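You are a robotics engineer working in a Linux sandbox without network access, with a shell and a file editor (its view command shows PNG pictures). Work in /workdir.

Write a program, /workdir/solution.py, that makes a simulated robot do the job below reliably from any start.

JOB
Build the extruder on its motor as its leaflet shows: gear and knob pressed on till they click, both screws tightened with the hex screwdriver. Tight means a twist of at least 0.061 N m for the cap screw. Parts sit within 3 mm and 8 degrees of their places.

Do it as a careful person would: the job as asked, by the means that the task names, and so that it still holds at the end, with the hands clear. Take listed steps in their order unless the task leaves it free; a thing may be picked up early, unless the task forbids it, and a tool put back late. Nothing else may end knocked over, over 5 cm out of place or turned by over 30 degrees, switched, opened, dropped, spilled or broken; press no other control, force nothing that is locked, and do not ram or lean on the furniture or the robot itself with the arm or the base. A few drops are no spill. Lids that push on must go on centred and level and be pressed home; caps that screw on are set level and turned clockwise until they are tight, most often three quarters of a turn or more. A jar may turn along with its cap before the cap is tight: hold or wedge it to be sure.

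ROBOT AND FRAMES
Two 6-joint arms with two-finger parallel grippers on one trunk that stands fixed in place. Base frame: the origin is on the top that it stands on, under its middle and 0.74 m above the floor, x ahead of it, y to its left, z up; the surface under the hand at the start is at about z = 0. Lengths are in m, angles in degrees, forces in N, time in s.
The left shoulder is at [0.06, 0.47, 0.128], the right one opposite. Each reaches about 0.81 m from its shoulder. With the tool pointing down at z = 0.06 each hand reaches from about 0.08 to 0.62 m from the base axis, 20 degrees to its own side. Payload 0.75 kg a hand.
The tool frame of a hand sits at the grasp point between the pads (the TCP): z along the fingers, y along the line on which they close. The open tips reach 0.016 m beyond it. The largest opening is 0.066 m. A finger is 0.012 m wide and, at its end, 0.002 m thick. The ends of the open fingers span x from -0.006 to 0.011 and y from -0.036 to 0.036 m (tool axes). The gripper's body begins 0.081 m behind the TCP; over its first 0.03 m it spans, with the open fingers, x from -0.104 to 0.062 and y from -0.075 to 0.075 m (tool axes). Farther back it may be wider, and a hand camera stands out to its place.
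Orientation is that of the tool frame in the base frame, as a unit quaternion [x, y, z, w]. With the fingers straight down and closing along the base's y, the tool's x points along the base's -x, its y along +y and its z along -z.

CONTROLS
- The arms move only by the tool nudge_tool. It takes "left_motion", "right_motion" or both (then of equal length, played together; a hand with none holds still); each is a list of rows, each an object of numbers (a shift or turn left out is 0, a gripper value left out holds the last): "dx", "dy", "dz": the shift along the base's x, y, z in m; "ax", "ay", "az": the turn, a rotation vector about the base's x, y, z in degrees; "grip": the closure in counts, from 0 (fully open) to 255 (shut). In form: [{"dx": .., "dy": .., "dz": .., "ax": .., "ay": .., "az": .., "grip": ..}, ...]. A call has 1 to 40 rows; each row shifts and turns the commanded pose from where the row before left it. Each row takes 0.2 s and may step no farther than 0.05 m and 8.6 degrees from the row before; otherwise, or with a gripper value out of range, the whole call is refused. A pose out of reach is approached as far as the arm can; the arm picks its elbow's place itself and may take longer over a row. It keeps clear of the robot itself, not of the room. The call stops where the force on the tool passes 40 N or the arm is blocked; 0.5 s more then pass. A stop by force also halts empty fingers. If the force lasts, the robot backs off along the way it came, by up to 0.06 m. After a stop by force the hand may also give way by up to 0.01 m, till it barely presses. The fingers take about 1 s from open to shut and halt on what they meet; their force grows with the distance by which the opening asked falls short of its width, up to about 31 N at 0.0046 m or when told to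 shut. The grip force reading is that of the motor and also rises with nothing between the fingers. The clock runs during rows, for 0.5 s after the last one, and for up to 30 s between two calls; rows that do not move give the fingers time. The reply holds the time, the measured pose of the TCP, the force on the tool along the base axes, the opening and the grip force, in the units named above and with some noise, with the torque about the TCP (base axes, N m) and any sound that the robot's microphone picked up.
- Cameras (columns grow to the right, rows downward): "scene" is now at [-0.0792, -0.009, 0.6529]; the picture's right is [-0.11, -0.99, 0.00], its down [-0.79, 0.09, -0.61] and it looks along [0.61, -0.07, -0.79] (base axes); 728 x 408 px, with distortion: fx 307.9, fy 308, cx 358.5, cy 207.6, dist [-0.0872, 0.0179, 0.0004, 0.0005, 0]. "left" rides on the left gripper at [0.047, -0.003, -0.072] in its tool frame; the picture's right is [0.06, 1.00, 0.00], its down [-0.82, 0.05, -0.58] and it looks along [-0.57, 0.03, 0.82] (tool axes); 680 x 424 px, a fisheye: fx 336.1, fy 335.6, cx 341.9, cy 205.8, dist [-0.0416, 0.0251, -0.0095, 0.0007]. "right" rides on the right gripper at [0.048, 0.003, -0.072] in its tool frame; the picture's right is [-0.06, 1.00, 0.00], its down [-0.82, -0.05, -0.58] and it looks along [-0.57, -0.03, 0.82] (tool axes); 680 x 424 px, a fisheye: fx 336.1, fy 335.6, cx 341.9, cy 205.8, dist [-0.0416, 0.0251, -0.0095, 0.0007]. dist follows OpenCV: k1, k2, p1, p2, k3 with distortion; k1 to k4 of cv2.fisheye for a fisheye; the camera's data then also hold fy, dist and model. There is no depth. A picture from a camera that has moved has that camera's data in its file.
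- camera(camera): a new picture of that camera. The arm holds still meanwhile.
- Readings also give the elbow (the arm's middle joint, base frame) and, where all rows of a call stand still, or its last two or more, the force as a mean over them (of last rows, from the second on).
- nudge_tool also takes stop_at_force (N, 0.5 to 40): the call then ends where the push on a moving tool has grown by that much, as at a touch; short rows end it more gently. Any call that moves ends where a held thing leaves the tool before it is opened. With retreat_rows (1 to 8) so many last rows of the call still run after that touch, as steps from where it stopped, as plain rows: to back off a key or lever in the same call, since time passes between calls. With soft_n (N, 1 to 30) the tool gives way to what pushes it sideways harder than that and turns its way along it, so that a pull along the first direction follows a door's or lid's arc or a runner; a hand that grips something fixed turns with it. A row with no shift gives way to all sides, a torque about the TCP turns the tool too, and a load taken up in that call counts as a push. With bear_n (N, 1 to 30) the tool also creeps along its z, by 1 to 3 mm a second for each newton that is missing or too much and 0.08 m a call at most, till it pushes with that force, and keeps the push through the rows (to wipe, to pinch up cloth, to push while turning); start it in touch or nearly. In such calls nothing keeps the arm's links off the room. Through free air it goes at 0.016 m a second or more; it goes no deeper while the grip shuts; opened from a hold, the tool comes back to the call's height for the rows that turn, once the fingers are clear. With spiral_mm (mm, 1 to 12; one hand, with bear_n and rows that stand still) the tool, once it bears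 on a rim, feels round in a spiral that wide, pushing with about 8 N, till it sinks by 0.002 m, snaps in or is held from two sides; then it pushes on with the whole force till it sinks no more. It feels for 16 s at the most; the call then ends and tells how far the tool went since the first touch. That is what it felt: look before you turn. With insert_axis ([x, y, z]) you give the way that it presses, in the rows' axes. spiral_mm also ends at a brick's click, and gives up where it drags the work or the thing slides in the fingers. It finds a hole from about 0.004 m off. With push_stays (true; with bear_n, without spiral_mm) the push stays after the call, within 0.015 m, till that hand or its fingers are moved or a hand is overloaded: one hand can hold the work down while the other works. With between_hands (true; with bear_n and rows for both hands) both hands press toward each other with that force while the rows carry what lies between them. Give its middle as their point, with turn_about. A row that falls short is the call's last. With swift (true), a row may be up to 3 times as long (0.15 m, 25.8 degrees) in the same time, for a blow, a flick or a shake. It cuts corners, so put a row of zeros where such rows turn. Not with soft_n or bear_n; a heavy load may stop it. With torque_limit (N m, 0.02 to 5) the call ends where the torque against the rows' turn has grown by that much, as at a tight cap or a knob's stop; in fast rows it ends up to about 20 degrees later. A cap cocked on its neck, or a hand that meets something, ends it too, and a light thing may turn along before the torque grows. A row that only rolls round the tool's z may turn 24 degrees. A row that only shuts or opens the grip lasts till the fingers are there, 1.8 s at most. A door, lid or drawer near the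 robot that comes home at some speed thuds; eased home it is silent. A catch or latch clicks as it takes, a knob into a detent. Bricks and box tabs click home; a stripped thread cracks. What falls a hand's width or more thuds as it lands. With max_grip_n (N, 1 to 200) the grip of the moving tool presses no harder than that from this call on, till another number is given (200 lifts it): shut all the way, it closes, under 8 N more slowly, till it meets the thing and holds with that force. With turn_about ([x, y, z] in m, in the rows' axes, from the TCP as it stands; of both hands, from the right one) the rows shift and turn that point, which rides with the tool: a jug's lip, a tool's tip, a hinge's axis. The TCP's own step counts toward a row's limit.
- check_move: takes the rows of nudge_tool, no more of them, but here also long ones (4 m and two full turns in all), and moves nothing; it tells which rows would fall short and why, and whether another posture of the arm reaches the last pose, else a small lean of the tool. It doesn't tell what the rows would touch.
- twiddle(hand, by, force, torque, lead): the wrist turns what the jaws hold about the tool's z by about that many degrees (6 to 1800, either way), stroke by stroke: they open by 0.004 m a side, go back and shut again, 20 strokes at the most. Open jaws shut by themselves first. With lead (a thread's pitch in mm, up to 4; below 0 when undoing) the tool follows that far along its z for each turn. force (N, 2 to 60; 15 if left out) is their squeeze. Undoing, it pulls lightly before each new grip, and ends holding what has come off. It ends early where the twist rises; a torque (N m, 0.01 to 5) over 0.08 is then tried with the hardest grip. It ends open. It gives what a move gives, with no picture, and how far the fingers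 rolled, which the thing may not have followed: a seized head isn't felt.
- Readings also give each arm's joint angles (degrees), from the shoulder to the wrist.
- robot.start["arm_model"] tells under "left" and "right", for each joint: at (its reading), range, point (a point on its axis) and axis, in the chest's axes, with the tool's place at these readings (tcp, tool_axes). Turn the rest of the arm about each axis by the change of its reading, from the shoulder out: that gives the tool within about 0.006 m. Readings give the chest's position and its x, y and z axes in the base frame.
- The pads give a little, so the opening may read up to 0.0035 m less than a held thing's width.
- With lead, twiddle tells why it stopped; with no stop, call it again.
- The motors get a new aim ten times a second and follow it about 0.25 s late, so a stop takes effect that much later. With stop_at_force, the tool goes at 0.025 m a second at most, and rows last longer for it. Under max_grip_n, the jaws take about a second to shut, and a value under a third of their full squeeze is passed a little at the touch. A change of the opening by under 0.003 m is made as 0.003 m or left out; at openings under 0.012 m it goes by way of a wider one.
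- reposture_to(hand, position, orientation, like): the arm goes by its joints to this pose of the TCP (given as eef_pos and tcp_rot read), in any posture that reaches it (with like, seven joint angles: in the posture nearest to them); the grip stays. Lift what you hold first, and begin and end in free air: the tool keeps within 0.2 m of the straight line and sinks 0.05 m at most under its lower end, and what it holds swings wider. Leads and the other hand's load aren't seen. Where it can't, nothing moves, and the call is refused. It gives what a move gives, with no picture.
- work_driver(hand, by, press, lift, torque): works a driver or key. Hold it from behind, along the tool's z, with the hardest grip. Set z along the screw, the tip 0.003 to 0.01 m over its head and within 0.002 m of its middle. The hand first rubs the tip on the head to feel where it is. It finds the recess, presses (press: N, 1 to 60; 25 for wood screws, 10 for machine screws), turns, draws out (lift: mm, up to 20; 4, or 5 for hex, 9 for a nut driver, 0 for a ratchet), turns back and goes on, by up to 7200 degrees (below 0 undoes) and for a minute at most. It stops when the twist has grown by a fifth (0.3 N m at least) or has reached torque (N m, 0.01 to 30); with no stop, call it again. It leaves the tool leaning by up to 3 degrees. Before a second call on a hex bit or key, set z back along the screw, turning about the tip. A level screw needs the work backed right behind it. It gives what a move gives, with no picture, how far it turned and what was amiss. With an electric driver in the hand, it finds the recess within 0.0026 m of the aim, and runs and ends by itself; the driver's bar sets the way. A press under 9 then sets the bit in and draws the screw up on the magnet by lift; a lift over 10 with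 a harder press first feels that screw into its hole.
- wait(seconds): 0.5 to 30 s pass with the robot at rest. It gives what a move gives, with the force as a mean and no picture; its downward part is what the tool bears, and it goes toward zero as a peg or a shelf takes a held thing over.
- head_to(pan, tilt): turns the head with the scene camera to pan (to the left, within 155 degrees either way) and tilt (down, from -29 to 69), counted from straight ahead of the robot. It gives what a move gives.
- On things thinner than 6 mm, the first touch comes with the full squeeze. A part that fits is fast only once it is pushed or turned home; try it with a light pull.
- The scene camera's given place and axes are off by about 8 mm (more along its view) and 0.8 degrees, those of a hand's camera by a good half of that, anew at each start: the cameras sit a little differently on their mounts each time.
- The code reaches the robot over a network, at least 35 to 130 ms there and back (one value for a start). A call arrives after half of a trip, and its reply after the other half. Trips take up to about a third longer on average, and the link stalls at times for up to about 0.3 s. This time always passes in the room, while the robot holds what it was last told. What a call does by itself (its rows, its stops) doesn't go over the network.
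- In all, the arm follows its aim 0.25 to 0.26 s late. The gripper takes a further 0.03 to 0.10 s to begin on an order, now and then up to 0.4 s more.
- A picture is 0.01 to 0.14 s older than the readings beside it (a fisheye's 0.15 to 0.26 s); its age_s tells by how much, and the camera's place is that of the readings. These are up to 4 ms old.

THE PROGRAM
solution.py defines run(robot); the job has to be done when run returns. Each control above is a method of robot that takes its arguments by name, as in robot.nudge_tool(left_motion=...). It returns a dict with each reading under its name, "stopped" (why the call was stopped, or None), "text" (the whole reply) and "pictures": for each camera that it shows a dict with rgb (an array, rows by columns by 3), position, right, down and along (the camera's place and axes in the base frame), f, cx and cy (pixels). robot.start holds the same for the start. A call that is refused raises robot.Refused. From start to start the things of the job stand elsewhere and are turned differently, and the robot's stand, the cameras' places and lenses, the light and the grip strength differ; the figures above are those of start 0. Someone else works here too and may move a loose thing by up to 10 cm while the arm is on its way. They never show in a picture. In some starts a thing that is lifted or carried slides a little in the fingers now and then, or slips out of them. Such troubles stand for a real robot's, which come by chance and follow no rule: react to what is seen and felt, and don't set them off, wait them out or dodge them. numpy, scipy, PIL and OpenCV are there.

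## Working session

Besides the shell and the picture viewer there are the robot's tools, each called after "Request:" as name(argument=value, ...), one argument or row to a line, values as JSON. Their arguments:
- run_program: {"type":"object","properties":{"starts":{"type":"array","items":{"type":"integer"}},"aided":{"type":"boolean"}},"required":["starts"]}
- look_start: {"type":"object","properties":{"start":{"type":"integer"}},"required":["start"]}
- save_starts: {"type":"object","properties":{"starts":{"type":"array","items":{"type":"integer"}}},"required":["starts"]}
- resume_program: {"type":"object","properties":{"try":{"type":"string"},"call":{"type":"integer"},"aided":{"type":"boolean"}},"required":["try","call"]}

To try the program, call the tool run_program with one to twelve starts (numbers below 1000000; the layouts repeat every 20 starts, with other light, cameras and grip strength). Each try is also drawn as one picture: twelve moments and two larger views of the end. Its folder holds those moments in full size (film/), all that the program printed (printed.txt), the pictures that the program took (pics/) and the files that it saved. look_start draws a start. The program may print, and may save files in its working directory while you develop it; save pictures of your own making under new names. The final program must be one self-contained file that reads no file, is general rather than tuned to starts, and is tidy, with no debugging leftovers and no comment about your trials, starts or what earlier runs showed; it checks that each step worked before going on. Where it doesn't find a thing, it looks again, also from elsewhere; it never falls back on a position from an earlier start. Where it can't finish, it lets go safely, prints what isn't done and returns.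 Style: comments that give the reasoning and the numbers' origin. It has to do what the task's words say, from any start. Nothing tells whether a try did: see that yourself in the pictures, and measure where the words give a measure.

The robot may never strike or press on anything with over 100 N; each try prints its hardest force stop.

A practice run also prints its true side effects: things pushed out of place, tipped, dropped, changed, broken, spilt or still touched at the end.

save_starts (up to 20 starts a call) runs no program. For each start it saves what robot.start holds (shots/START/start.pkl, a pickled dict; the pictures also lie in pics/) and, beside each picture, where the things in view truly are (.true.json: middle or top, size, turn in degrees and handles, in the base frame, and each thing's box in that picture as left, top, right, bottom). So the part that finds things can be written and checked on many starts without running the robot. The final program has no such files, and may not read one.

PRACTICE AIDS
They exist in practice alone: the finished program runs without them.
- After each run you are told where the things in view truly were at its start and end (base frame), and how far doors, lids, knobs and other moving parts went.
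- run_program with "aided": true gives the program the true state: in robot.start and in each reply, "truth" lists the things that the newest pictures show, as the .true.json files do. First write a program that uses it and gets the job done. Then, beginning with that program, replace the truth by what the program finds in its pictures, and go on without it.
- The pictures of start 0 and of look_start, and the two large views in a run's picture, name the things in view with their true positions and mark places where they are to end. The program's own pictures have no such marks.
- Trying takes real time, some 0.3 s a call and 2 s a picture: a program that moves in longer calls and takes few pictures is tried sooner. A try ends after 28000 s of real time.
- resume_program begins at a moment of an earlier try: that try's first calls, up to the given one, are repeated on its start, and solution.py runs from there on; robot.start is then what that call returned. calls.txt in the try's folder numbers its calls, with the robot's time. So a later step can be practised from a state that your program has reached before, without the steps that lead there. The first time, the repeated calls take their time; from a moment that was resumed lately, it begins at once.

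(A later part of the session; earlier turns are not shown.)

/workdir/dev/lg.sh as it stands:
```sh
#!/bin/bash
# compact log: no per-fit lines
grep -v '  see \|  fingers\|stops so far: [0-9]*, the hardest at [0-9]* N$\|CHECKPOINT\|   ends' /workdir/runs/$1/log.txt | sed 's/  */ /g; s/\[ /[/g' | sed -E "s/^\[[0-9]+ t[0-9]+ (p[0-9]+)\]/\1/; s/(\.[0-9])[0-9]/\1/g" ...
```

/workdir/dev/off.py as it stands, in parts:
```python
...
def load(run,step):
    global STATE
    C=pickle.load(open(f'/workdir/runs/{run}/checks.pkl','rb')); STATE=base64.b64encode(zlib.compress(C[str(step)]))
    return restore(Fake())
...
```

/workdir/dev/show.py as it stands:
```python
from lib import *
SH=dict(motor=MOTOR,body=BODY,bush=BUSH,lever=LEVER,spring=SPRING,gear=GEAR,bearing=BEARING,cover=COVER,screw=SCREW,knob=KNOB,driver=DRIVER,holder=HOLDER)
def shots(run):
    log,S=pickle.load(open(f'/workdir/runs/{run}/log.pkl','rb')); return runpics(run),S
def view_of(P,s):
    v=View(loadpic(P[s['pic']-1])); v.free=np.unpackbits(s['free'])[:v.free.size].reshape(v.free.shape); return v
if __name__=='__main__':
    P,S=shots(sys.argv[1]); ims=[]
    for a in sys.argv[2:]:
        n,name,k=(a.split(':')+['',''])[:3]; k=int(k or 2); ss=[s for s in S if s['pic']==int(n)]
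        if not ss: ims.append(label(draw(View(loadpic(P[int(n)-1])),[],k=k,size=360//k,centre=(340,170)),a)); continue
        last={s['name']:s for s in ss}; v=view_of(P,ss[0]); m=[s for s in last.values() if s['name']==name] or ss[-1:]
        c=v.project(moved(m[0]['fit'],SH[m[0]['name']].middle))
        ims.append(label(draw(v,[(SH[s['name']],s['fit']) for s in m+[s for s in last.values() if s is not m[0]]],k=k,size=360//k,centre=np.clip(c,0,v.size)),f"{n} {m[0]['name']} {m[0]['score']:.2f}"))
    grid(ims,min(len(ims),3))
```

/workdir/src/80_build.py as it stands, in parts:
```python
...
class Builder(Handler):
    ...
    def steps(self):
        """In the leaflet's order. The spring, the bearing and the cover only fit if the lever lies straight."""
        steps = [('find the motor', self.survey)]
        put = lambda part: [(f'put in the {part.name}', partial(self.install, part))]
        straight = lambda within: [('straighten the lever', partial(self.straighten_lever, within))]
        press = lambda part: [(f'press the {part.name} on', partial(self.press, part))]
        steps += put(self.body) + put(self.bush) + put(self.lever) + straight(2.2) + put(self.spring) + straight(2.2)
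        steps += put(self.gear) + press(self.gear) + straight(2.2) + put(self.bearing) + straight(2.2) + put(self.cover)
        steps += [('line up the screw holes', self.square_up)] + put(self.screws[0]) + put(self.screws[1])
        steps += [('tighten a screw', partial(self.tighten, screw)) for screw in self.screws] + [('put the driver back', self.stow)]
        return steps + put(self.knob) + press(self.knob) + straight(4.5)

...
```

```bash
cd /workdir/dev; python3 show.py 033_start29 47:spring:3 48:spring:3 51:spring:3 46:spring:3; cp a.png b.png; python3 show.py 033_start44 1::1 >/dev/null; cp b.png a.png; grep -h "placed spring" ../runs/03[0-3]*/log.txt | sed 's/  */ /g'; tail -5 ../runs/033_start29/calls.txt; ls ../runs/033_start29
```

```text
[246 t375 p48] placed spring [ 0. -0.65 -0.15 0. 0. -0.25] True
[350 t568 p67] placed spring [-0.22 -0.74 -0.46 -0. -0. -0.38] True
[378 t560 p63] placed spring [ 0.29 -0.45 1.12 0. 0.01 -0.19] True
[252 t403 p47] placed spring [ 0.71 -0.18 -0.92 -0. 0.02 -0.04] True
[390 t626 p68] placed spring [ 0.29 0.33 -0.77 -0. -0. 1.29] True
[243 t404 p47] placed spring [ 0.42 -2.06 0.55 -0. 0. -0.26] True
[272 t436 p54] placed spring [-0.29 -0.08 -0.85 -0. -0. -0.02] True
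[295 t482 p59] placed spring [ 0.96 -0.7 -2.21 -0. -0. -0.09] True
[264 t402 p52] placed spring [-0.03 0.34 0.08 -0. -0. 0.85] True
[277 t450 p54] placed spring [-0.14 -0.4 -0.56 0. 0. -0.15] True
[852 t1310 p113] placed spring [ 0.13 -0.25 0.38 -0. 0. 0.98] True
275 444.2 s nudge_tool
276 445.0 s nudge_tool
277 446.0 s wait
278 446.1 s camera
279 449.5 s nudge_tool
calls.txt
checks.pkl
film
film.png
log.pkl
log.txt
pics
printed.txt
solution.py
```

View /workdir/dev/a.png

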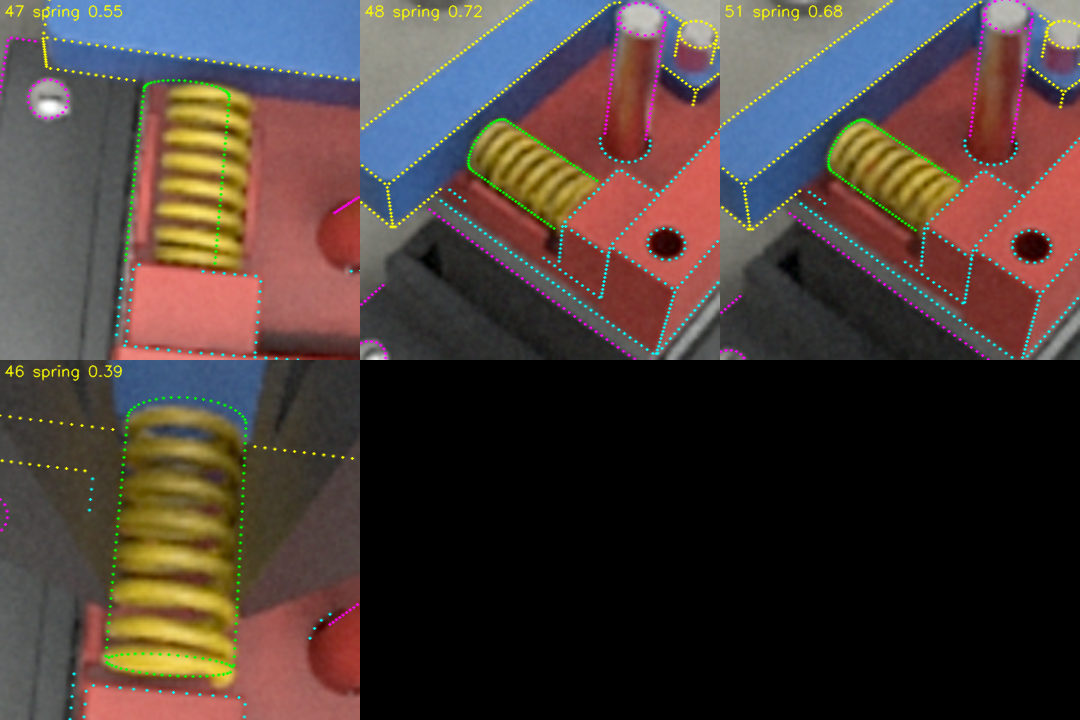

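```bash
cd /workdir; dev/lg.sh 033_start30 170 | awk '/STEP 7/,0' | head -44; cd dev; python3 - <<'E'
import pickle
S=pickle.load(open('/workdir/runs/033_start30/log.pkl','rb'))[1]
print(sorted({s['pic'] for s in S if s['name']=='gear'}))
E
```

```text
p54 STEP 7 put in the gear
p56 lead gear (0, 0, 0) 0.6 0.8
p56 PLAN gear right 0.8 best put 0.8 lean 0.0
p57 settled 1 [0.2 -0.2 -0.1]
p59 took gear [0.2 0.1 1.0 -0.0 -0.0 0.1] width 15.8
p60 held [0.0 0.1 -3.4 -0.0 -0.9 -0. ] 15.8
p60 ! nudge_tool stopped in row 5 (right hand): the held thing left the tool; the commanded pose is now the measured one | stopped in row 5 (right hand): the held thing l
p60 SETBACK put in the gear the gear slipped out of the fingers
p62 lead gear (0, 0, 0) 0.3 0.8
p62 PLAN gear right 0.9 best put 0.8 lean 0.0
p63 settled 2 [-0.0 -0.1 0.3]
p65 took gear [0.8 0.5 0.5 0.1 0.1 0.1] width 13.7
p65 SETBACK put in the gear the fingers shut to 30.8 mm on the gear
p66 lead gear (0, 0, 0) 0.3 0.8
p66 PLAN gear right 0.9 best put 0.8 lean 0.0
p67 settled 1 [-0.3 0.5 -0.6]
p69 took gear [-0.3 0.2 -0.5 0.2 -0.1 0.0] width 13.7
p69 SETBACK put in the gear the fingers shut to 30.6 mm on the gear
p70 lead gear (0, 0, 0) 0.3 0.8
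p70 PLAN gear right 0.9 best put 0.8 lean 0.0
p71 settled 1 [0.5 0.1 -0.8]
p73 took gear [-0.4 -0.3 -0.1 0.0 -0.2 -0.0] width 13.7
p73 SETBACK put in the gear the fingers shut to 30.6 mm on the gear
p74 lead gear (0, 0, 0) 0.3 0.8
p74 PLAN gear right 0.9 best put 0.8 lean 0.0
p75 settled 1 [0.4 -0.4 -0.9]
p76 SETBACK put in the gear the gear is not where it was
p77 lead gear (0, 0, 0) 0.3 0.9
p77 PLAN gear right 0.9 best put 0.8 lean 0.0
p78 settled 3 [0.3 0.1 0.8]
p80 took gear [-0.5 0.5 0.6 0.0 0.0 0.1] width 13.5
p80 SETBACK put in the gear the fingers shut to 30.4 mm on the gear
p81 lead gear (0, 0, 0) 0.3 0.8
p81 PLAN gear right 0.9 best put 0.8 lean 0.0
p82 settled 1 [0.8 -0.3 0.3]
p84 took gear [-0.4 0.0 -0.5 0.1 0.2 -0.0] width 13.7
p84 SETBACK put in the gear the fingers shut to 30.6 mm on the gear
p85 lead gear (0, 0, 0) 0.3 0.8
p85 PLAN gear right 0.9 best put 0.8 lean 0.0
p86 settled 4 [0.4 -0.4 -0.2]
p88 took gear [0.0 -0.8 0.0 -0.1 0.0 -0.0] width 13.7
p88 SETBACK put in the gear the fingers shut to 30.6 mm on the gear
p88 UNFINISHED could not put in the gear
[27, 28, 47, 56, 57, 58, 59, 60, 62, 63, 64, 65, 66, 67, 68, 69, 70, 71, 72, 73, 74, 75, 76, 77, 78, 79, 80, 81, 82, 83, 84, 85, 86, 87, 88]
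```

```bash
cd /workdir/dev; python3 show.py 033_start30 62:gear:3 63:gear:3 65:gear:3; grep "p62\]" ../runs/033_start30/log.txt | sed 's/  */ /g'; cd ..; dev/lg.sh 033_start44 150 | awk '/STEP 2/,/STEP 3/' | grep -v "settled\|lead\|grip" | cut -c1-110 | head -90
```

```text
[308 t492 p62] see gear 0.33 185 m 0.59 [-0.25 2. 0.04 0.02 0. 0. ] 0.1s
[308 t492 p62] lead gear (0, 0, 0) 0.33 0.87
[308 t492 p62] see gear 0.33 185 m 0.59 [-0.01 -0.03 0.05 0.01 0. 0. ] 0.0s
[308 t492 p62] PLAN gear right 0.90 best put 0.82 lean 0.00
p20 STEP 2 put in the bush
p23 PLAN bush right 1.2 best put 0.4 lean 12.0
p26 took bush [0.2 1.2 0.2 0.0 -0. 0.3 ] width 9.8
p27 SLID bush [-2.4 -0. 0.8 0.0 -15.6 0. ] 0.6
p27 held [-2.5 -0.0 -4.9 0. -15.5 0. ] 9.8
p29 lower 21.6 lag 3.5 push 6.3
p29 lowered [0.6 -0.2 21.6 -0.4 0.0 -0.0]
p30 lower 21.1 lag 2.8 push 6.6
p30 lowered [-0.7 0.3 21.1 -0.4 0.0 -0.3]
p31 lower 21.4 lag 1.9 push 6.2
p31 lowered [-0.0 1.0 21.4 -0.5 0.0 -0.1]
p32 lower 20.9 lag 1.9 push 4.9
p32 lowered [-0.9 -0.1 20.9 -0.1 -0.0 -0.0]
p33 lower 21.0 lag 2.4 push 5.4
p33 lowered [0.5 0.3 21.0 -0.3 0.1 0.2]
p34 lower 20.7 lag 1.5 push 5.9
p34 lowered [-0.9 0.4 20.7 -0.0 0.0 0.1 ]
p35 lower 20.8 lag 2.9 push 9.2
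p35 lowered [0.3 -0.5 20.8 -0.3 0.2 0.0]
p36 lower 20.4 lag 4.3 push 6.2
p36 lowered [1.1 1.2 20.4 -0.4 -0.1 0.0]
p37 lower 20.6 lag 1.7 push 4.6
p37 lowered [-1.1 -0.9 20.6 -0.0 -0.1 -0.0]
p38 lower 20.4 lag 5.1 push 6.7
p38 lowered [-0.1 0.3 20.4 -0.4 0.0 0.1]
p38 SETBACK put in the bush the bush does not go in
p40 lower 20.3 lag 2.1 push 8.6
p40 lowered [0.1 0.4 20.3 -0.5 0.0 0.2]
p41 lower 20.0 lag 4.4 push 10.9
p41 lowered [-0.2 -0.2 20.0 -0.8 -0.3 0.1 ]
p42 lower 20.4 lag 4.4 push 7.7
p42 lowered [0.7 -0.0 20.4 -0.6 -0.0 0.1 ]
p43 lower 20.1 lag 4.7 push 8.5
p43 lowered [-0.6 -0.9 20.1 -0.4 -0.1 0.0]
p44 lower 20.2 lag 2.2 push 5.8
p44 lowered [-1.0 0.2 20.2 -0.1 0.1 -0.0]
p45 lower 20.2 lag 2.1 push 7.3
p45 lowered [-0.0 0.4 20.2 -0.2 0.1 -0.2]
p46 lower 20.2 lag 4.1 push 10.4
p46 lowered [1.1 -0.4 20.2 -0.5 0.0 0.5]
p47 lower 19.8 lag 4.0 push 4.5
p47 lowered [1.0 1.2 19.8 -0.2 -0.1 -0.0]
p48 lower 19.9 lag 4.3 push 10.9
p48 lowered [0.8 -0.5 19.9 -0.5 -0.0 0.4]
p49 lower 19.6 lag 3.4 push 9.4
p49 lowered [1.0 -0.6 19.6 -0.5 -0.1 0.0]
p49 SETBACK put in the bush the bush does not go in
p51 lower 19.5 lag 4.2 push 8.7
p51 lowered [0.4 0.7 19.5 -0.3 -0.3 0.1]
p52 lower 19.8 lag 3.9 push 7.7
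p52 lowered [0.2 0.4 19.8 -0.4 -0.1 0.0]
p53 lower 19.6 lag 4.0 push 9.7
p53 lowered [0.9 0.3 19.6 -0.4 -0.3 0.0]
p54 lower 19.9 lag 4.6 push 8.0
p54 lowered [0.2 -0.6 19.9 -0.4 -0.0 0.0]
p55 lower 19.8 lag 2.3 push 8.2
p55 lowered [0.5 0.1 19.8 -0.1 0.1 0.2]
p56 lower 20.0 lag 1.7 push 4.5
p56 lowered [-1.0 1.0 20.0 -0.0 -0.2 0.0]
p57 lower 20.0 lag 3.4 push 9.2
p57 lowered [-0.1 -0.3 20.0 -0.1 -0.1 -0.0]
p58 lower 20.0 lag 4.0 push 10.2
p58 lowered [1.2 1.1 20.0 -0.4 -0.0 0.2]
p59 lower 20.0 lag 2.5 push 8.7
p59 lowered [-0.7 -1.2 20.0 -0.0 0.1 0.0]
p60 lower 20.1 lag 4.6 push 9.7
p60 lowered [0.0 -0.7 20.1 -0.5 -0.1 0.1]
p60 SETBACK put in the bush the bush does not go in
p62 lower 20.2 lag 4.2 push 9.8
p62 lowered [1.2 -0.5 20.2 -0.1 -0.0 0.2]
p63 lower 20.2 lag 4.8 push 11.5
p63 lowered [1.2 -0.9 20.2 -0.3 -0.1 0.0]
p64 lower 20.0 lag 1.9 push 10.2
p64 lowered [0.2 0.6 20.0 -0.1 0.0 -0.0]
p65 lower 20.2 lag 4.1 push 7.6
p65 lowered [-1.2 -0.7 20.2 -0.1 0.0 -0.1]
p66 lower 20.3 lag 2.4 push 6.1
p66 lowered [0.4 -0.2 20.3 -0.3 -0.1 0.2 ]
p67 lower 20.3 lag 1.5 push 8.6
p67 lowered [-0.3 0.6 20.3 -0.1 0.0 -0.1]
p68 lower 20.1 lag 4.1 push 8.8
p68 lowered [1.1 -1. 20.1 -0.2 0.0 -0. ]
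p69 lower 13.5 lag 1.9 push 4.2
p69 lowered [2.4 2.7 13.5 -0.0 -0.3 0.4]
p70 lower -3.5 lag -10.5 push -11.9
p70 lowered [-3.8 -0.9 -3.5 0.4 0.3 -0.2]
p74 placed bush [0. 0. 0. 0. 0. 0.] False
p74 SETBACK put in the bush the bush is not in its place
p75 PLAN bush right inf best put 0.4 lean 0.0
p75 SETBACK put in the bush the fingers cannot get at the bush
```

View /workdir/dev/a.png

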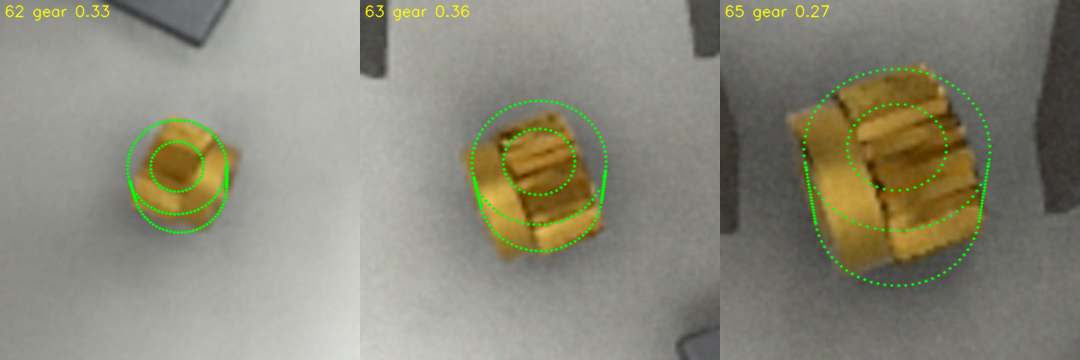

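```bash
cd /workdir/dev; python3 show.py 033_start44 26:bush:3 27:bush:3 29:bush:3 30:bush:3 45:bush:3 66:bush:3; grep "p2[6-9]\]\|p30\]" ../runs/033_start44/log.txt | sed 's/  */ /g; s/\[ /[/g' | cut -c1-130; grep -l "slipped out" ../runs/*/log.txt | while read f; do echo $f $(grep -o "the [a-z]* slipped out" $f); done
```

```text
[134 t227 p26] see bush 0.50 109 m 0.34 [0.36 -0.29 0.16 0.07 0.1 0.01] 0.1s
[135 t229 p26] took bush [0.21 1.25 0.29 0.06 -0. 0.3 ] width 9.80
[138 t231 p27] see bush 0.51 108 m 0.00 [0.28 0.43 0.17 -0.21 -0.16 -0. ] 0.1s
[138 t231 p27] see bush 0.67 53 m 0.00 [3.64 3.62 -0.89 11.01 -11.06 0.07] 0.1s
[138 t231 p27] SLID bush [-2.49 -0. 0.88 0.01 -15.61 0. ] 0.67
[138 t231 p27] see bush 0.75 50 m 0.00 [0.49 0.27 -2.58 -1.07 1.2 0.02] 0.1s
[138 t231 p27] see bush 0.74 52 m 0.00 [0.39 0.2 -1.85 -0.64 0.74 0.01] 0.1s
[138 t231 p27] held [-2.59 -0.01 -4.95 0. -15.58 0. ] 9.80
[141 t238 p28] see bush 0.67 48 m 0.00 [0.15 0. 0.89 -0.02 0.01 -0. ] 0.1s
[141 t238 p28] see motor 0.71 150 m 0.00 [-0.54 0.01 -0.12 0.02 0.04 0.02] 0.1s
[141 t238 p28] see body 0.70 129 m 0.00 [-0.22 0.23 0.44 -0.04 -0.04 -0.01] 0.1s
[144 t243 p28] settled 2 [0.48 0.23 -0.34]
[146 t244 p29] see bush 0.66 51 m 0.00 [-0.01 0.03 1.08 0. 0.01 0. ] 0.0s
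[146 t244 p29] see motor 0.72 158 m 0.00 [-0.11 -0.05 -0.06 0.05 0.06 0.03] 0.1s
[146 t244 p29] see body 0.69 127 m 0.00 [0.02 0.22 0.07 -0.06 -0.01 -0.05] 0.0s
[146 t244 p29] grip [-2.2 -0.08 -5.58 -0.02 -15.63 -0. ] doubt [0.27 0.32 1.38 0.91 0.65 0.61]
[148 t248 p29] settled 2 [0.21 -0.07 -0.49]
[150 t251 p29] lower 21.61 lag 3.50 push 6.30
[150 t251 p29] lowered [0.69 -0.26 21.61 -0.45 0.05 -0.02]
[154 t255 p30] see bush 0.61 53 m 0.00 [-1.07 1.03 0.58 4.18 4.36 -0.03] 0.1s
[154 t255 p30] see motor 0.67 157 m 0.00 [0.04 -0.06 -0.11 0.09 0.03 0.05] 0.1s
[154 t255 p30] see body 0.68 129 m 0.00 [0. 0.08 -0.22 -0.05 -0.04 -0.15] 0.1s
[154 t255 p30] grip [-2.59 -0.04 -5.36 -0.45 -20.37 -0.16] doubt [0.28 0.25 1.18 0.62 0.79 0.62]
[155 t257 p30] settled 1 [0. -0.39 -0.26]
[157 t260 p30] lower 21.16 lag 2.81 push 6.64
[157 t260 p30] lowered [-0.78 0.3 21.16 -0.41 0.03 -0.33]
../runs/018_start5/log.txt the gear slipped out the gear slipped out
../runs/020_start3/log.txt the lever slipped out
../runs/020_start5/log.txt the cover slipped out
../runs/033_start22/log.txt the lever slipped out
../runs/033_start30/log.txt the gear slipped out
```

View /workdir/dev/a.png

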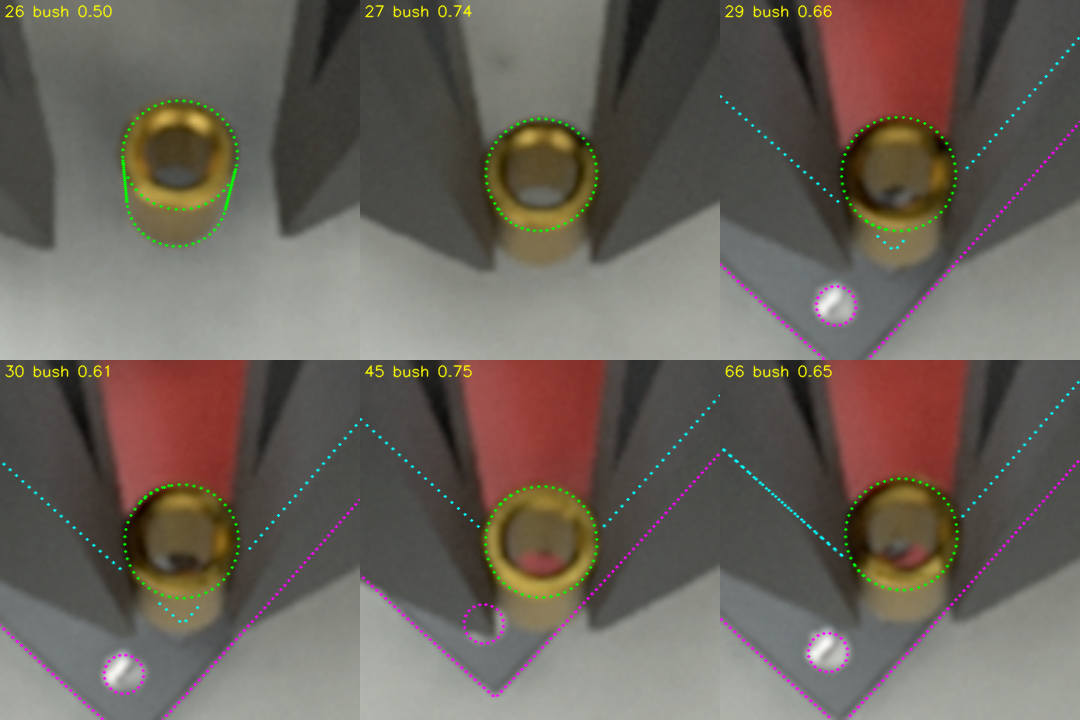

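```bash
cd /workdir; dev/lg.sh 033_start44 150 | awk '/p74 placed/,0' | grep -v "settled\|lead" | cut -c1-130 | head -100
```

```text
p74 placed bush [0. 0. 0. 0. 0. 0.] False
p74 SETBACK put in the bush the bush is not in its place
p75 PLAN bush right inf best put 0.4 lean 0.0
p75 SETBACK put in the bush the fingers cannot get at the bush
p79 PLAN bush right inf best put 0.4 lean 0.0
p79 SETBACK put in the bush the fingers cannot get at the bush
p80 PLAN bush right inf best put 0.4 lean 0.0
p80 SETBACK put in the bush the fingers cannot get at the bush
p81 PLAN bush right 12.6 best put 0.4 lean 48.0
p84 took bush [0.7 -0.2 -0.7 0.1 -0.0 0.1] width 9.5
p85 held [-0.0 -0.0 -6.0 -0.0 -0.6 -0.0] 9.5
p86 lower -0.3 lag -0.3 push -0.5
p88 PLAN bush right 0.5 best put 0.4 lean 0.0
p91 took bush [0.1 -0.3 0.4 0.0 0.0 -0.0] width 9.5
p92 held [-0.2 -0.0 -6.1 -0.0 -0.9 0. ] 9.5
p94 grip [-0.2 -0.0 -6.1 0.1 -1.1 0. ] doubt [0.1 0.3 0.6 0.4 0.3 0.5]
p94 lower -0.2 lag -1.6 push 0.0
p94 lowered [0.1 0.7 -0.2 -0.2 -0.0 0.1 ]
p95 placed bush [-0.0 -0.0 -0.2 0. -0.0 0. ] True
p95 STEP 3 put in the lever
p97 PLAN lever left 3.2 best put 0.6 lean 12.0
p100 took lever [-0.3 -0.2 0.5 -0.2 -0.0 -0.2] width 17.1
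p101 held [0. 0. -2.6 0. 0. 0. ] 17.1
p103 grip [0.1 -0.0 -2.4 0.7 1.5 2.6] doubt [0.2 0.4 0.6 0.4 0.2 0.1]
p103 lower 1.4 lag 1.6 push 4.4
p103 lowered [0.0 0.8 1.4 0.1 -0.0 0.1]
p104 placed lever [-0.1 0.0 -0.2 -0. 0.0 -0.3] True
p104 STEP 4 straighten the lever
p104 STEP 5 put in the spring
p106 PLAN spring right 8.0 best put 5.6 lean 0.0
p109 took spring [0.7 -0.4 0.1 -0.0 0.1 0.1] width 9.8
p110 held [-0.4 0.0 -2.1 0. 0.6 0.1 ] 9.8
p112 grip [-0.3 -0. -2.1 -0. 0.6 0.0] doubt [0.3 0.1 0.5 0.5 0.5 0.3]
p112 lower 0.4 lag -0.9 push 1.7
p112 lowered [0.8 0.9 2.8 -0.0 -0.0 -0.2]
p113 placed spring [0.1 -0.2 0.3 -0. 0. 0.9] True
p113 STEP 6 straighten the lever
p113 STEP 7 put in the gear
p115 PLAN gear right 1.5 best put 0.8 lean 12.0
p118 took gear [0.7 -1.3 -0.1 0.0 0.1 -0.0] width 16.8
p119 held [-0.9 0.2 -3.7 -0.2 -0.5 0.0] 16.8
p121 grip [-0.8 0.0 -3.6 -0.1 -0.4 0.0] doubt [0.2 0.3 0.5 0.4 0.3 0.5]
p121 lower -0.2 lag -0.1 push 0.9
p121 lowered [-0.6 0.8 1.7 -0.0 0.0 -0.2]
p122 placed gear [0.3 -0.0 -0.7 0.0 0.0 -0. ] True
p122 STEP 8 press the gear on
p123 before press [-0.1 -0.1 68.9 0.0 0. -135. ]
p123 lower 1.1 lag 2.6 push 8.4
p123 ! nudge_tool None | heard: snap
p123 pressed 22 [-0.2 0.3 -1.0 -0.0 -0.9 0.0] [-2.2 -4.7 20.6] ['snap']
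p123 STEP 9 straighten the lever
p124 squeeze? [array([23.5, -24.0, 2.9])] ['motor', 'body', 'lever']
p124 squeezed 11.5 [1.0 0.0 1.6 -0.0 0.2 -0.0]
p125 squeeze? [array([22.9, -23.7, 0.0])] ['motor', 'body', 'lever']
p125 STEP 10 put in the bearing
p127 PLAN bearing right 21.2 best put 10.4 lean 12.0
p130 took bearing [0.4 0.8 0.0 -0.1 -0.1 0.1] width 21.0
p131 held [0.0 -0.0 -2.2 0.0 0.3 0. ] 21.0
p132 lower 0.3 lag 0.3 push 4.3
p134 PLAN bearing right 10.5 best put 10.4 lean 0.0
p137 took bearing [0.8 0.5 -0.3 0.1 -0.1 0.0] width 21.0
p138 held [-0.4 -0.0 -2.4 0.0 -0.4 0. ] 21.0
p140 grip [-0.4 -0.0 -2.4 -0.0 -0.9 0. ] doubt [0.1 0.3 0.6 0.5 0.4 0.5]
p140 lower 0.5 lag 0.0 push 0.4
p140 lowered [0.3 0.2 4.2 -0.0 -0.2 0.0]
p141 placed bearing [0.3 -0.0 -0.1 0.0 0. 0. ] True
p141 STEP 11 straighten the lever
p141 STEP 12 put in the cover
p143 PLAN cover left 1.5 best put 0.2 lean 12.0
p146 took cover [0.5 -1.1 -0.2 0.0 0.3 -0.0] width 29.0
p147 SLID cover [2.1 -0.8 32.8 -0.0 81.7 0.0] 0.6
p147 SLID cover [-7.6 -0.1 -2.5 -0.0 0. -0. ] 0.7
p147 held [-1.5 -1.0 36.0 -0.0 81.8 0.0] 29.0
p147 ! nudge_tool stopped in row 15 (left hand): the force on the tool passed its limit at 40 N (the readings are from after the s
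p147 SETBACK put in the cover stopped in row 15 (left hand): the force on the tool passed its limit at 40 N (the readings are from
p148 ! nudge_tool stopped in row 6 (left hand): the force on the tool passed its limit at 46 N (the readings are from after the st
p148 SETBACK put in the cover stopped in row 6 (left hand): the force on the tool passed its limit at 46 N (the readings are from 
p149 ! nudge_tool stopped in row 5 (left hand): the force on the tool passed its limit at 47 N (the readings are from after the st
p149 SETBACK put in the cover stopped in row 5 (left hand): the force on the tool passed its limit at 47 N (the readings are from 
p150 ! nudge_tool stopped in row 6 (left hand): the force on the tool passed its limit at 46 N (the readings are from after the st
p150 SETBACK put in the cover stopped in row 6 (left hand): the force on the tool passed its limit at 46 N (the readings are from 
p151 ! nudge_tool stopped in row 6 (left hand): the force on the tool passed its limit at 47 N (the readings are from after the st
p151 SETBACK put in the cover stopped in row 6 (left hand): the force on the tool passed its limit at 47 N (the readings are from 
p152 ! nudge_tool stopped in row 6 (left hand): the force on the tool passed its limit at 47 N (the readings are from after the st
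p152 SETBACK put in the cover stopped in row 6 (left hand): the force on the tool passed its limit at 47 N (the readings are from 
p153 ! nudge_tool stopped in row 5 (left hand): the force on the tool passed its limit at 46 N (the readings are from after the st
p153 SETBACK put in the cover stopped in row 5 (left hand): the force on the tool passed its limit at 46 N (the readings are from 
p154 ! nudge_tool stopped in row 6 (left hand): the force on the tool passed its limit at 42 N (the readings are from after the st
p154 SETBACK put in the cover stopped in row 6 (left hand): the force on the tool passed its limit at 42 N (the readings are from 
p154 UNFINISHED could not put in the cover
p155 ! nudge_tool stopped in row 6 (left hand): the force on the tool passed its limit at 41 N (the readings are from after the st
```

```bash
cd /workdir/dev; python3 show.py 033_start44 146:cover:1 147:cover:1 148:cover:1 70:bush:2 74::1 81:bush:2; grep "p14[67]\]" ../runs/033_start44/log.txt | sed 's/  */ /g; s/\[ /[/g' | cut -c1-130
```

```text
[1048 t1614 p146] see cover 0.70 234 m -0.49 [-0.04 0.15 0.64 -0. -0.06 0.02] 0.1s
[1049 t1615 p146] took cover [0.58 -1.11 -0.22 0.06 0.3 -0.04] width 29.00
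[1052 t1617 p147] see cover 0.57 229 m -0.35 [0.46 0.18 0.96 0.2 -0.58 0.12] 0.1s
[1052 t1617 p147] see cover 0.57 229 m -0.35 [0.5 0.19 1. 0.1 -0.59 0.16] 0.5s
[1052 t1617 p147] see cover 0.65 31 m -0.18 [-7.95 -1.93 -7.33 27.38 -77.07 0.12] 7.4s
[1052 t1617 p147] SLID cover [2.1 -0.87 32.87 -0.06 81.79 0.02] 0.65
[1052 t1617 p147] see cover 0.77 28 m -0.15 [-4.84 -1.54 -6.26 -0. -0.01 -0.01] 0.1s
[1052 t1617 p147] SLID cover [-7.64 -0.18 -2.58 -0.01 0. -0. ] 0.77
[1052 t1617 p147] held [-1.55 -1.05 36.06 -0.07 81.8 0.03] 29.00
[1054 t1638 p147] ! nudge_tool stopped in row 15 (left hand): the force on the tool passed its limit at 40 N (the readings are fro
[1055 t1640 p147] SETBACK put in the cover stopped in row 15 (left hand): the force on the tool passed its limit at 40 N (the read
```

View /workdir/dev/a.png

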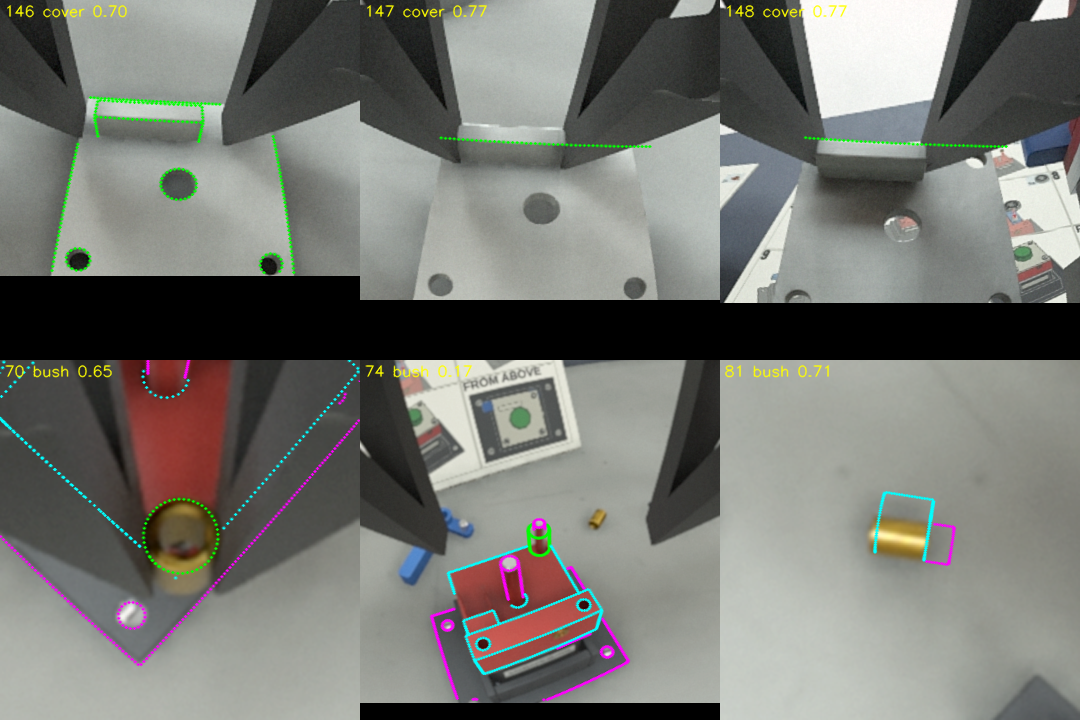

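```bash
cd /workdir; for s in 20 21 23 25 31 34 37; do echo "== $s"; dev/lg.sh 033_start$s 120 | grep "SLID\|SETBACK" | sed 's/SETBACK/!!/; s/tighten a screw//; s/put in the//' | cut -c1-75 | paste -sd'|' | cut -c1-2600; done
```

```text
== 20
p47 SLID spring [-0.4 -0.0 1.1 0. 5.9 0.0] 0.6|p83 SLID screw [-0.2 -0.2 -2.1 2.3 -0.6 0.1] 0.7|p83 SLID screw [1.3 0.0 -2.2 0.6 -0.7 0. ] 0.8|p103 SLID driver [0.0 -0.1 0.3 -1.8 -9.7 -0.6] 0.5|p103 !!  the driver has turned in the fingers|p105 SLID driver [0.6 0.1 3.9 1.6 10.9 0.0] 0.5|p105 !!  the driver has turned in the fingers|p116 SLID driver [0.9 -0.1 -0.4 -1.7 -2.3 -0.3] 0.5|p116 !!  the driver has turned in the fingers|p127 SLID driver [1.2 -0.0 -0.8 -1.5 -1.3 -0.4] 0.5|p127 !!  the driver has turned in the fingers|p149 SLID driver [-0.1 -0.3 1.8 -1.4 -2.0 -0.0] 0.5|p149 !!  the driver has turned in the fingers|p160 !!  the driver has turned in the fingers|p173 !!  the screw binds before its head is down
== 21
p64 SLID spring [-1.6 -0.2 1.5 0.0 7.4 0.5] 0.5
== 23
p44 SLID spring [-2.1 0.1 0.1 -0.0 11.5 -0.5] 0.7|p45 SLID spring [-2.1 0.3 2.5 -0.0 -10.6 0.2] 0.6|p45 !!  spring the spring has turned in the fingers|p56 !!  spring the spring does not go in|p91 SLID cover [0.0 -0.0 -0.0 -0.1 -4.8 -0.2] 0.7|p120 SLID screw [1.5 -0.0 -3.3 1.3 11.7 -1.1] 0.6|p120 !!  screw the screw has turned in the fingers|p124 !!  screw the screw has turned in the fingers|p129 !!  screw the screw has turned in the fingers|p132 !!  screw the screw has turned in the fingers|p136 !!  screw the screw has turned in the fingers|p137 SLID screw [-3.9 -0.0 4.6 -0.4 -3.8 0.2] 0.7|p150 SLID driver [-2.5 -0.1 1.2 0.4 2. 1.3] 0.6|p163 SLID driver [-0.0 -0.0 2.8 0.2 1.6 0.0] 0.6|p164 SLID driver [-0.5 0.0 2.5 0.5 -1.4 0.1] 0.6|p165 SLID driver [-0.5 -0.0 2.2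 -0.8 -2.6 -0.0] 0.6|p165 !!  the driver has turned in the fingers|p195 !!  the screw binds before its head is down|p196 SLID driver [-0.5 0.0 1.5 -0.5 0.9 -0.1 ] 0.5
== 25
p44 SLID spring [-2.0 -0.2 2.3 -0. -3.1 0.0] 0.5|p152 !!  the screw does not get tight
== 31
p42 !!  spring the spring is not where it was|p106 SLID screw [0.7 0.1 -4.0 -0.2 4.9 0.2 ] 0.6|p110 SLID screw [-1.0 -0.1 1.2 0.9 -1.3 -0.5] 0.6|p113 SLID screw [0.5 0.0 -1.3 0.8 1.5 -0.6 ] 0.7|p117 !!  screw the screw does not go in|p123 !!  screw the screw has turned in the fingers
== 34
p22 !!  bush the bush is not where it was|p38 SLID lever [0.3 -0.1 -0.8 0.7 2.2 4.1] 0.6|p49 SLID spring [-2.2 -0.0 0.5 -0. 11.4 0. ] 0.6|p78 SLID cover [0.4 -0.0 0.2 0.2 -3.1 -0.7] 0.7|p104 SLID screw [1.8 0.0 -4.2 -0.4 5.0 0.3] 0.7|p115 SLID screw [1.9 -0.2 -2.2 1.1 -7.8 -0.7 ] 0.5|p115 !!  screw the screw does not go in|p120 SLID screw [-6.8 0.3 7.8 -1.0 16.4 0.9] 0.7|p120 !!  screw the screw has turned in the fingers|p140 !!  the driver has turned in the fingers|p141 SLID driver [-0.1 -0.0 3.2 0.7 0.3 0.1] 0.5
== 37
p35 SLID lever [-1.9 0.4 -2.1 0.1 -2.7 -3.4] 0.5|p101 SLID screw [1.4 0.0 -2.6 -0.8 -1.7 0.5 ] 0.6|p104 SLID screw [1.1 -0.0 -2.1 0.6 5.2 -0.5] 0.7|p110 SLID screw [1.7 -0.1 -1.3 0.9 -8.7 -0.6 ] 0.5|p110 SLID screw [-2.3 0.1 3. 0.6 7.5 -0.5] 0.7
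```

```bash
cd /workdir; dev/lg.sh 033_start20 130 | awk '/STEP 16/,/STEP 18/' | grep -v "feel\|settled\|twist\|in at\|lowered\|grip\|lower" | cut -c1-100 | head -90
```

```text
p96 STEP 16 tighten a screw
p97 WIELD 0.0 right
p100 took driver [0.0 0.2 -0.2 0.1 0.2 -0.0] width 23.2
p101 held [0. 0. -14.5 0. 0. 0. ] 23.2
p102 touched 1.7 [2.5 2.4 17.2]
p103 SLID driver [0.0 -0.1 0.3 -1.8 -9.7 -0.6] 0.5
p103 SETBACK tighten a screw the driver has turned in the fingers
p105 SLID driver [0.6 0.1 3.9 1.6 10.9 0.0] 0.5
p105 SETBACK tighten a screw the driver has turned in the fingers
p108 placed driver [-0.3 0.2 0.0 -0.5 1.4 0.0] True
p109 WIELD 0.0 right
p112 took driver [-0.6 0.9 0.6 0.1 0.0 -0.1] width 23.2
p113 held [0.0 0.0 -14.5 1.3 0.0 0.4] 23.2
p114 touched -1.3 [1. 1.7 16.7]
p115 stroke 0 miss 1 axis 2.6 bit [2.7 2.0 -0.4 ] z -0.0
p116 SLID driver [0.9 -0.1 -0.4 -1.7 -2.3 -0.3] 0.5
p116 SETBACK tighten a screw the driver has turned in the fingers
p119 placed driver [-0.1 -0.2 0.1 -0.7 1.3 0.1] True
p120 WIELD 0.0 right
p123 took driver [0.3 0.1 0.7 -0.0 -0.0 -0.4] width 23.2
p124 held [-0.1 0.1 -14.6 1.1 -0.3 0.2] 23.2
p125 touched -1.5 [1.9 1.9 14.6]
p126 stroke 0 miss 1 axis 4.2 bit [3.1 1.9 -0.8] z -0.0
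p127 SLID driver [1.2 -0.0 -0.8 -1.5 -1.3 -0.4] 0.5
p127 SETBACK tighten a screw the driver has turned in the fingers
p130 placed driver [-0.0 -0.2 0.1 -1.7 1.1 0.2] True
p131 WIELD 0.0 right
p134 took driver [-0.2 0.2 0.7 0.2 0.0 -0.2] width 23.2
p135 held [0.0 0.1 -14.5 0.0 -0.5 0.3] 23.2
p136 touched -1.0 [2.3 0.7 17. ]
p137 stroke 0 miss 0 axis 2.8 bit [0.6 -2.9 -3.4] z -1.0
p138 stroke 1 miss 0 axis 1.3 bit [0.5 -0.5 -3.5] z -2.0
p139 stroke 2 miss 0 axis 0.7 bit [0.4 -0.6 -3.7] z -3.2
p140 stroke 3 miss 0 axis 0.5 bit [-0.1 -0.4 -3.4] z -4.5
p141 stroke 4 miss 0 axis 0.2 bit [-0.8 1.4 -2.1] z -4.5
p142 ! nudge_tool stopped in row 26 (right hand): the torque grew by the amount asked; the commanded
p142 stroke 5 miss 0 axis 0.3 bit [0.2 0.5 -2.5] z -4.7
p143 ! nudge_tool stopped in row 3 (right hand): the torque grew by the amount asked; the commanded 
p143 stroke 6 miss 0 axis 0.4 bit [2.4 0.6 -2.9] z -4.7
p143 STEP 17 tighten a screw
p144 touched -0.9 [1.1 0.3 16.6]
p145 stroke 0 miss 0 axis 4.3 bit [1.1 -3.5 -3.1] z -1.1
p146 stroke 1 miss 0 axis 0.3 bit [0.6 1.3 -2.2] z -0.9
p147 stroke 2 miss 1 axis 0.0 bit [3.3 1.1 -1.0] z -1.0
p148 stroke 3 miss 2 axis 3.4 bit [3.3 0.1 0.3] z -1.0
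p149 SLID driver [-0.1 -0.3 1.8 -1.4 -2.0 -0.0] 0.5
p149 SETBACK tighten a screw the driver has turned in the fingers
p152 placed driver [-0.2 -0.3 0. -1.9 1.3 -1.0] True
p153 WIELD 0.0 right
p156 took driver [0.2 -0.5 1.2 0.2 0.2 -0.4 ] width 23.2
p157 held [0.0 0.1 -14.5 -0.3 -0.4 0.2] 23.2
p158 touched -1.0 [1.9 0.5 14.5]
p159 stroke 0 miss 1 axis 1.0 bit [3.1 0.8 -1.1] z -1.1
p160 SETBACK tighten a screw the driver has turned in the fingers
p163 placed driver [-0.3 -0.1 -0.0 -1.3 2.0 0.0] True
p164 WIELD 0.0 right
p167 took driver [-0.6 -0.2 0.0 0.1 -0.1 -0.4 ] width 23.2
p168 held [-0.1 0.1 -14.6 0.3 -0.2 0.1] 23.2
p169 touched -1.6 [1.5 1.3 13.9]
p170 stroke 0 miss 0 axis 2.2 bit [0.0 -2.4 -2.5] z -1.3
p171 stroke 1 miss 0 axis 1.4 bit [-1.6 0.1 -4.6] z -2.0
p172 stroke 2 miss 0 axis 2.2 bit [-0.1 -1.5 -5.2] z -2.2
p173 ! nudge_tool stopped in row 3 (right hand): the torque grew by the amount asked; the commanded 
p173 SETBACK tighten a screw the screw binds before its head is down
p174 touched 4.0 [1.1 1.7 18. ]
p175 ! nudge_tool stopped in row 5 (right hand): the torque grew by the amount asked; the commanded 
p175 stroke 0 miss 0 axis 2.2 bit [1.1 0.3 -4.8] z -2.4
p175 STEP 18 put the driver back
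```

```bash
cd /workdir; grep "p11[456]\]\|p12[67]\]\|p14[5-9]\]" runs/033_start20/log.txt | sed 's/  */ /g; s/\[ /[/g' | grep -v "see motor\|see body\|see lever\|see cover\|stops so far" | sed -E 's/^\[([0-9]+) t[0-9]+ /[\1 /' | cut -c1-110 | head -90
```

```text
[624 p114] see driver 0.53 324 m 0.00 [0.33 0.25 1.14 0.17 0.04 -0.02] 0.1s
[624 p114] see screw 0.78 58 m 0.00 [0.02 0.02 -0.06 -0.01 0.01 -0. ] 0.0s
[626 p114] settled 1 [0.15 0.77 -1.09]
[627 p114] touched -1.35 [1. 1.7 16.7]
[630 p115] see driver 0.50 320 m 0.00 [-2.28 -2.19 0.17 -1.73 1.61 -0.07] 0.2s
[630 p115] see screw 0.88 58 m 0.00 [0.1 0.17 -0.17 -0.07 0.05 -0. ] 0.0s
[633 p115] settled 3 [0.44 0.19 0.4 ]
[634 p115] stroke 0 miss 1 axis 2.62 bit [2.76 2.07 -0.4 ] z -0.01
[638 p116] see driver 0.27 307 m 0.00 [-3.64 -2.07 0.46 -1.93 2.3 -0.04] 0.2s
[638 p116] see driver 0.58 306 m 0.00 [-1.17 -3.4 0.6 -2.59 1.28 0.35] 1.5s
[638 p116] SLID driver [0.95 -0.16 -0.43 -1.74 -2.31 -0.38] 0.58
[638 p116] see screw 0.85 47 m 0.00 [-0.03 -0.03 -0.03 0.01 -0.01 0. ] 0.0s
[638 p116] SETBACK tighten a screw the driver has turned in the fingers
[698 p126] see driver 0.49 322 m 0.00 [-2.51 -2.08 0.58 -1.7 1.79 -0.08] 0.2s
[698 p126] see screw 0.86 57 m 0.00 [0.2 0.11 -0.14 -0.04 0.08 0. ] 0.0s
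[701 p126] settled 3 [0.41 0.05 -0.48]
[703 p126] feel [3.1 1.93 -0.85] 0.02
[703 p126] stroke 0 miss 1 axis 4.26 bit [3.1 1.93 -0.85] z -0.04
[707 p127] see driver 0.34 315 m 0.00 [-2.14 -1.6 0.78 -1.55 1.55 -0.02] 0.2s
[707 p127] see driver 0.57 312 m 0.00 [0.38 -2.45 0.97 -2.01 0.48 0.41] 1.7s
[707 p127] SLID driver [1.27 -0.07 -0.85 -1.58 -1.32 -0.42] 0.57
[707 p127] see screw 0.90 47 m 0.00 [0.06 -0.07 -0.01 0.03 0.03 0.01] 0.0s
[707 p127] SETBACK tighten a screw the driver has turned in the fingers
[883 p145] see driver 0.54 312 m 0.00 [-3.73 -2.26 0.34 -1.71 2.5 0.22] 0.2s
[883 p145] see screw 0.87 43 m 0.00 [-0.06 0.06 0.02 -0.02 -0.02 -0. ] 0.0s
[884 p145] settled 1 [0.05 0.35 -1.07]
[885 p145] in at -143.86 [0.65 1.06 -2.91] axis [3.87 3.68]
[887 p145] stroke 0 miss 0 axis 4.30 bit [1.17 -3.54 -3.19] z -1.17
[891 p146] see driver 0.56 320 m 0.00 [3.43 2.46 -1.56 1.72 -2.32 -0.05] 0.2s
[891 p146] see screw 0.84 31 m 0.00 [-0.03 0.06 0. -0.05 -0.02 -0. ] 0.0s
[896 p146] settled 5 [-0.02 -0.21 -0.58]
[898 p146] feel [1.99 0.79 -0.9 ] 0.02
[899 p146] feel [2.01 0.04 -0.83] 0.05
[900 p146] feel [2.24 -0.69 -0.94] 0.02
[901 p146] feel [1.87 -1.22 -0.94] 0.04
[902 p146] feel [0.81 -0.29 -1.14] 0.03
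[903 p146] feel [0.79 0.5 -1.26] 0.04
[904 p146] feel [0.74 0.35 -1.35] -0.01
[904 p146] in at -5.52 [0.74 0.35 -1.35] axis [0.87 0.33]
[905 p146] stroke 1 miss 0 axis 0.34 bit [0.69 1.3 -2.24] z -0.96
[909 p147] see driver 0.53 323 m 0.00 [-0.34 0.23 -0.08 0.13 0.28 -0.09] 0.2s
[909 p147] see screw 0.88 48 m 0.00 [0.08 0.07 -0.15 -0.05 0.06 -0.01] 0.0s
[918 p147] settled 9 [-0.17 -0.23 0.55]
[920 p147] feel [3.34 1.11 -1.05] 0.01
[920 p147] stroke 2 miss 1 axis 0.07 bit [3.34 1.11 -1.05] z -1.01
[924 p148] see driver 0.56 315 m 0.00 [-3.34 -2.2 -1.27 -1.52 2.15 0.07] 0.2s
[924 p148] see screw 0.84 53 m 0.00 [0.11 0.06 -0.17 -0.04 0.07 -0.01] 0.0s
[929 p148] settled 5 [-0.11 0.36 -0.87]
[931 p148] feel [2.46 1.18 0.44] 0.01
[932 p148] feel [3.05 0.47 0.48] 0.00
[933 p148] feel [3.37 0.11 0.34] 0.02
[933 p148] stroke 3 miss 2 axis 3.47 bit [3.37 0.11 0.34] z -1.05
[937 p149] see driver 0.27 299 m 0.00 [-0.04 -0.05 -1.43 -0.89 0.43 0.05] 0.2s
[937 p149] see driver 0.56 294 m 0.00 [-1.87 -3.11 -1.68 -2.21 1.09 0.02] 1.7s
[937 p149] SLID driver [-0.1 -0.3 1.83 -1.4 -2.02 -0.03] 0.56
[937 p149] see screw 0.92 45 m 0.00 [0.08 0.03 -0.09 -0.02 0.05 -0.01] 0.0s
[937 p149] SETBACK tighten a screw the driver has turned in the fingers
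```

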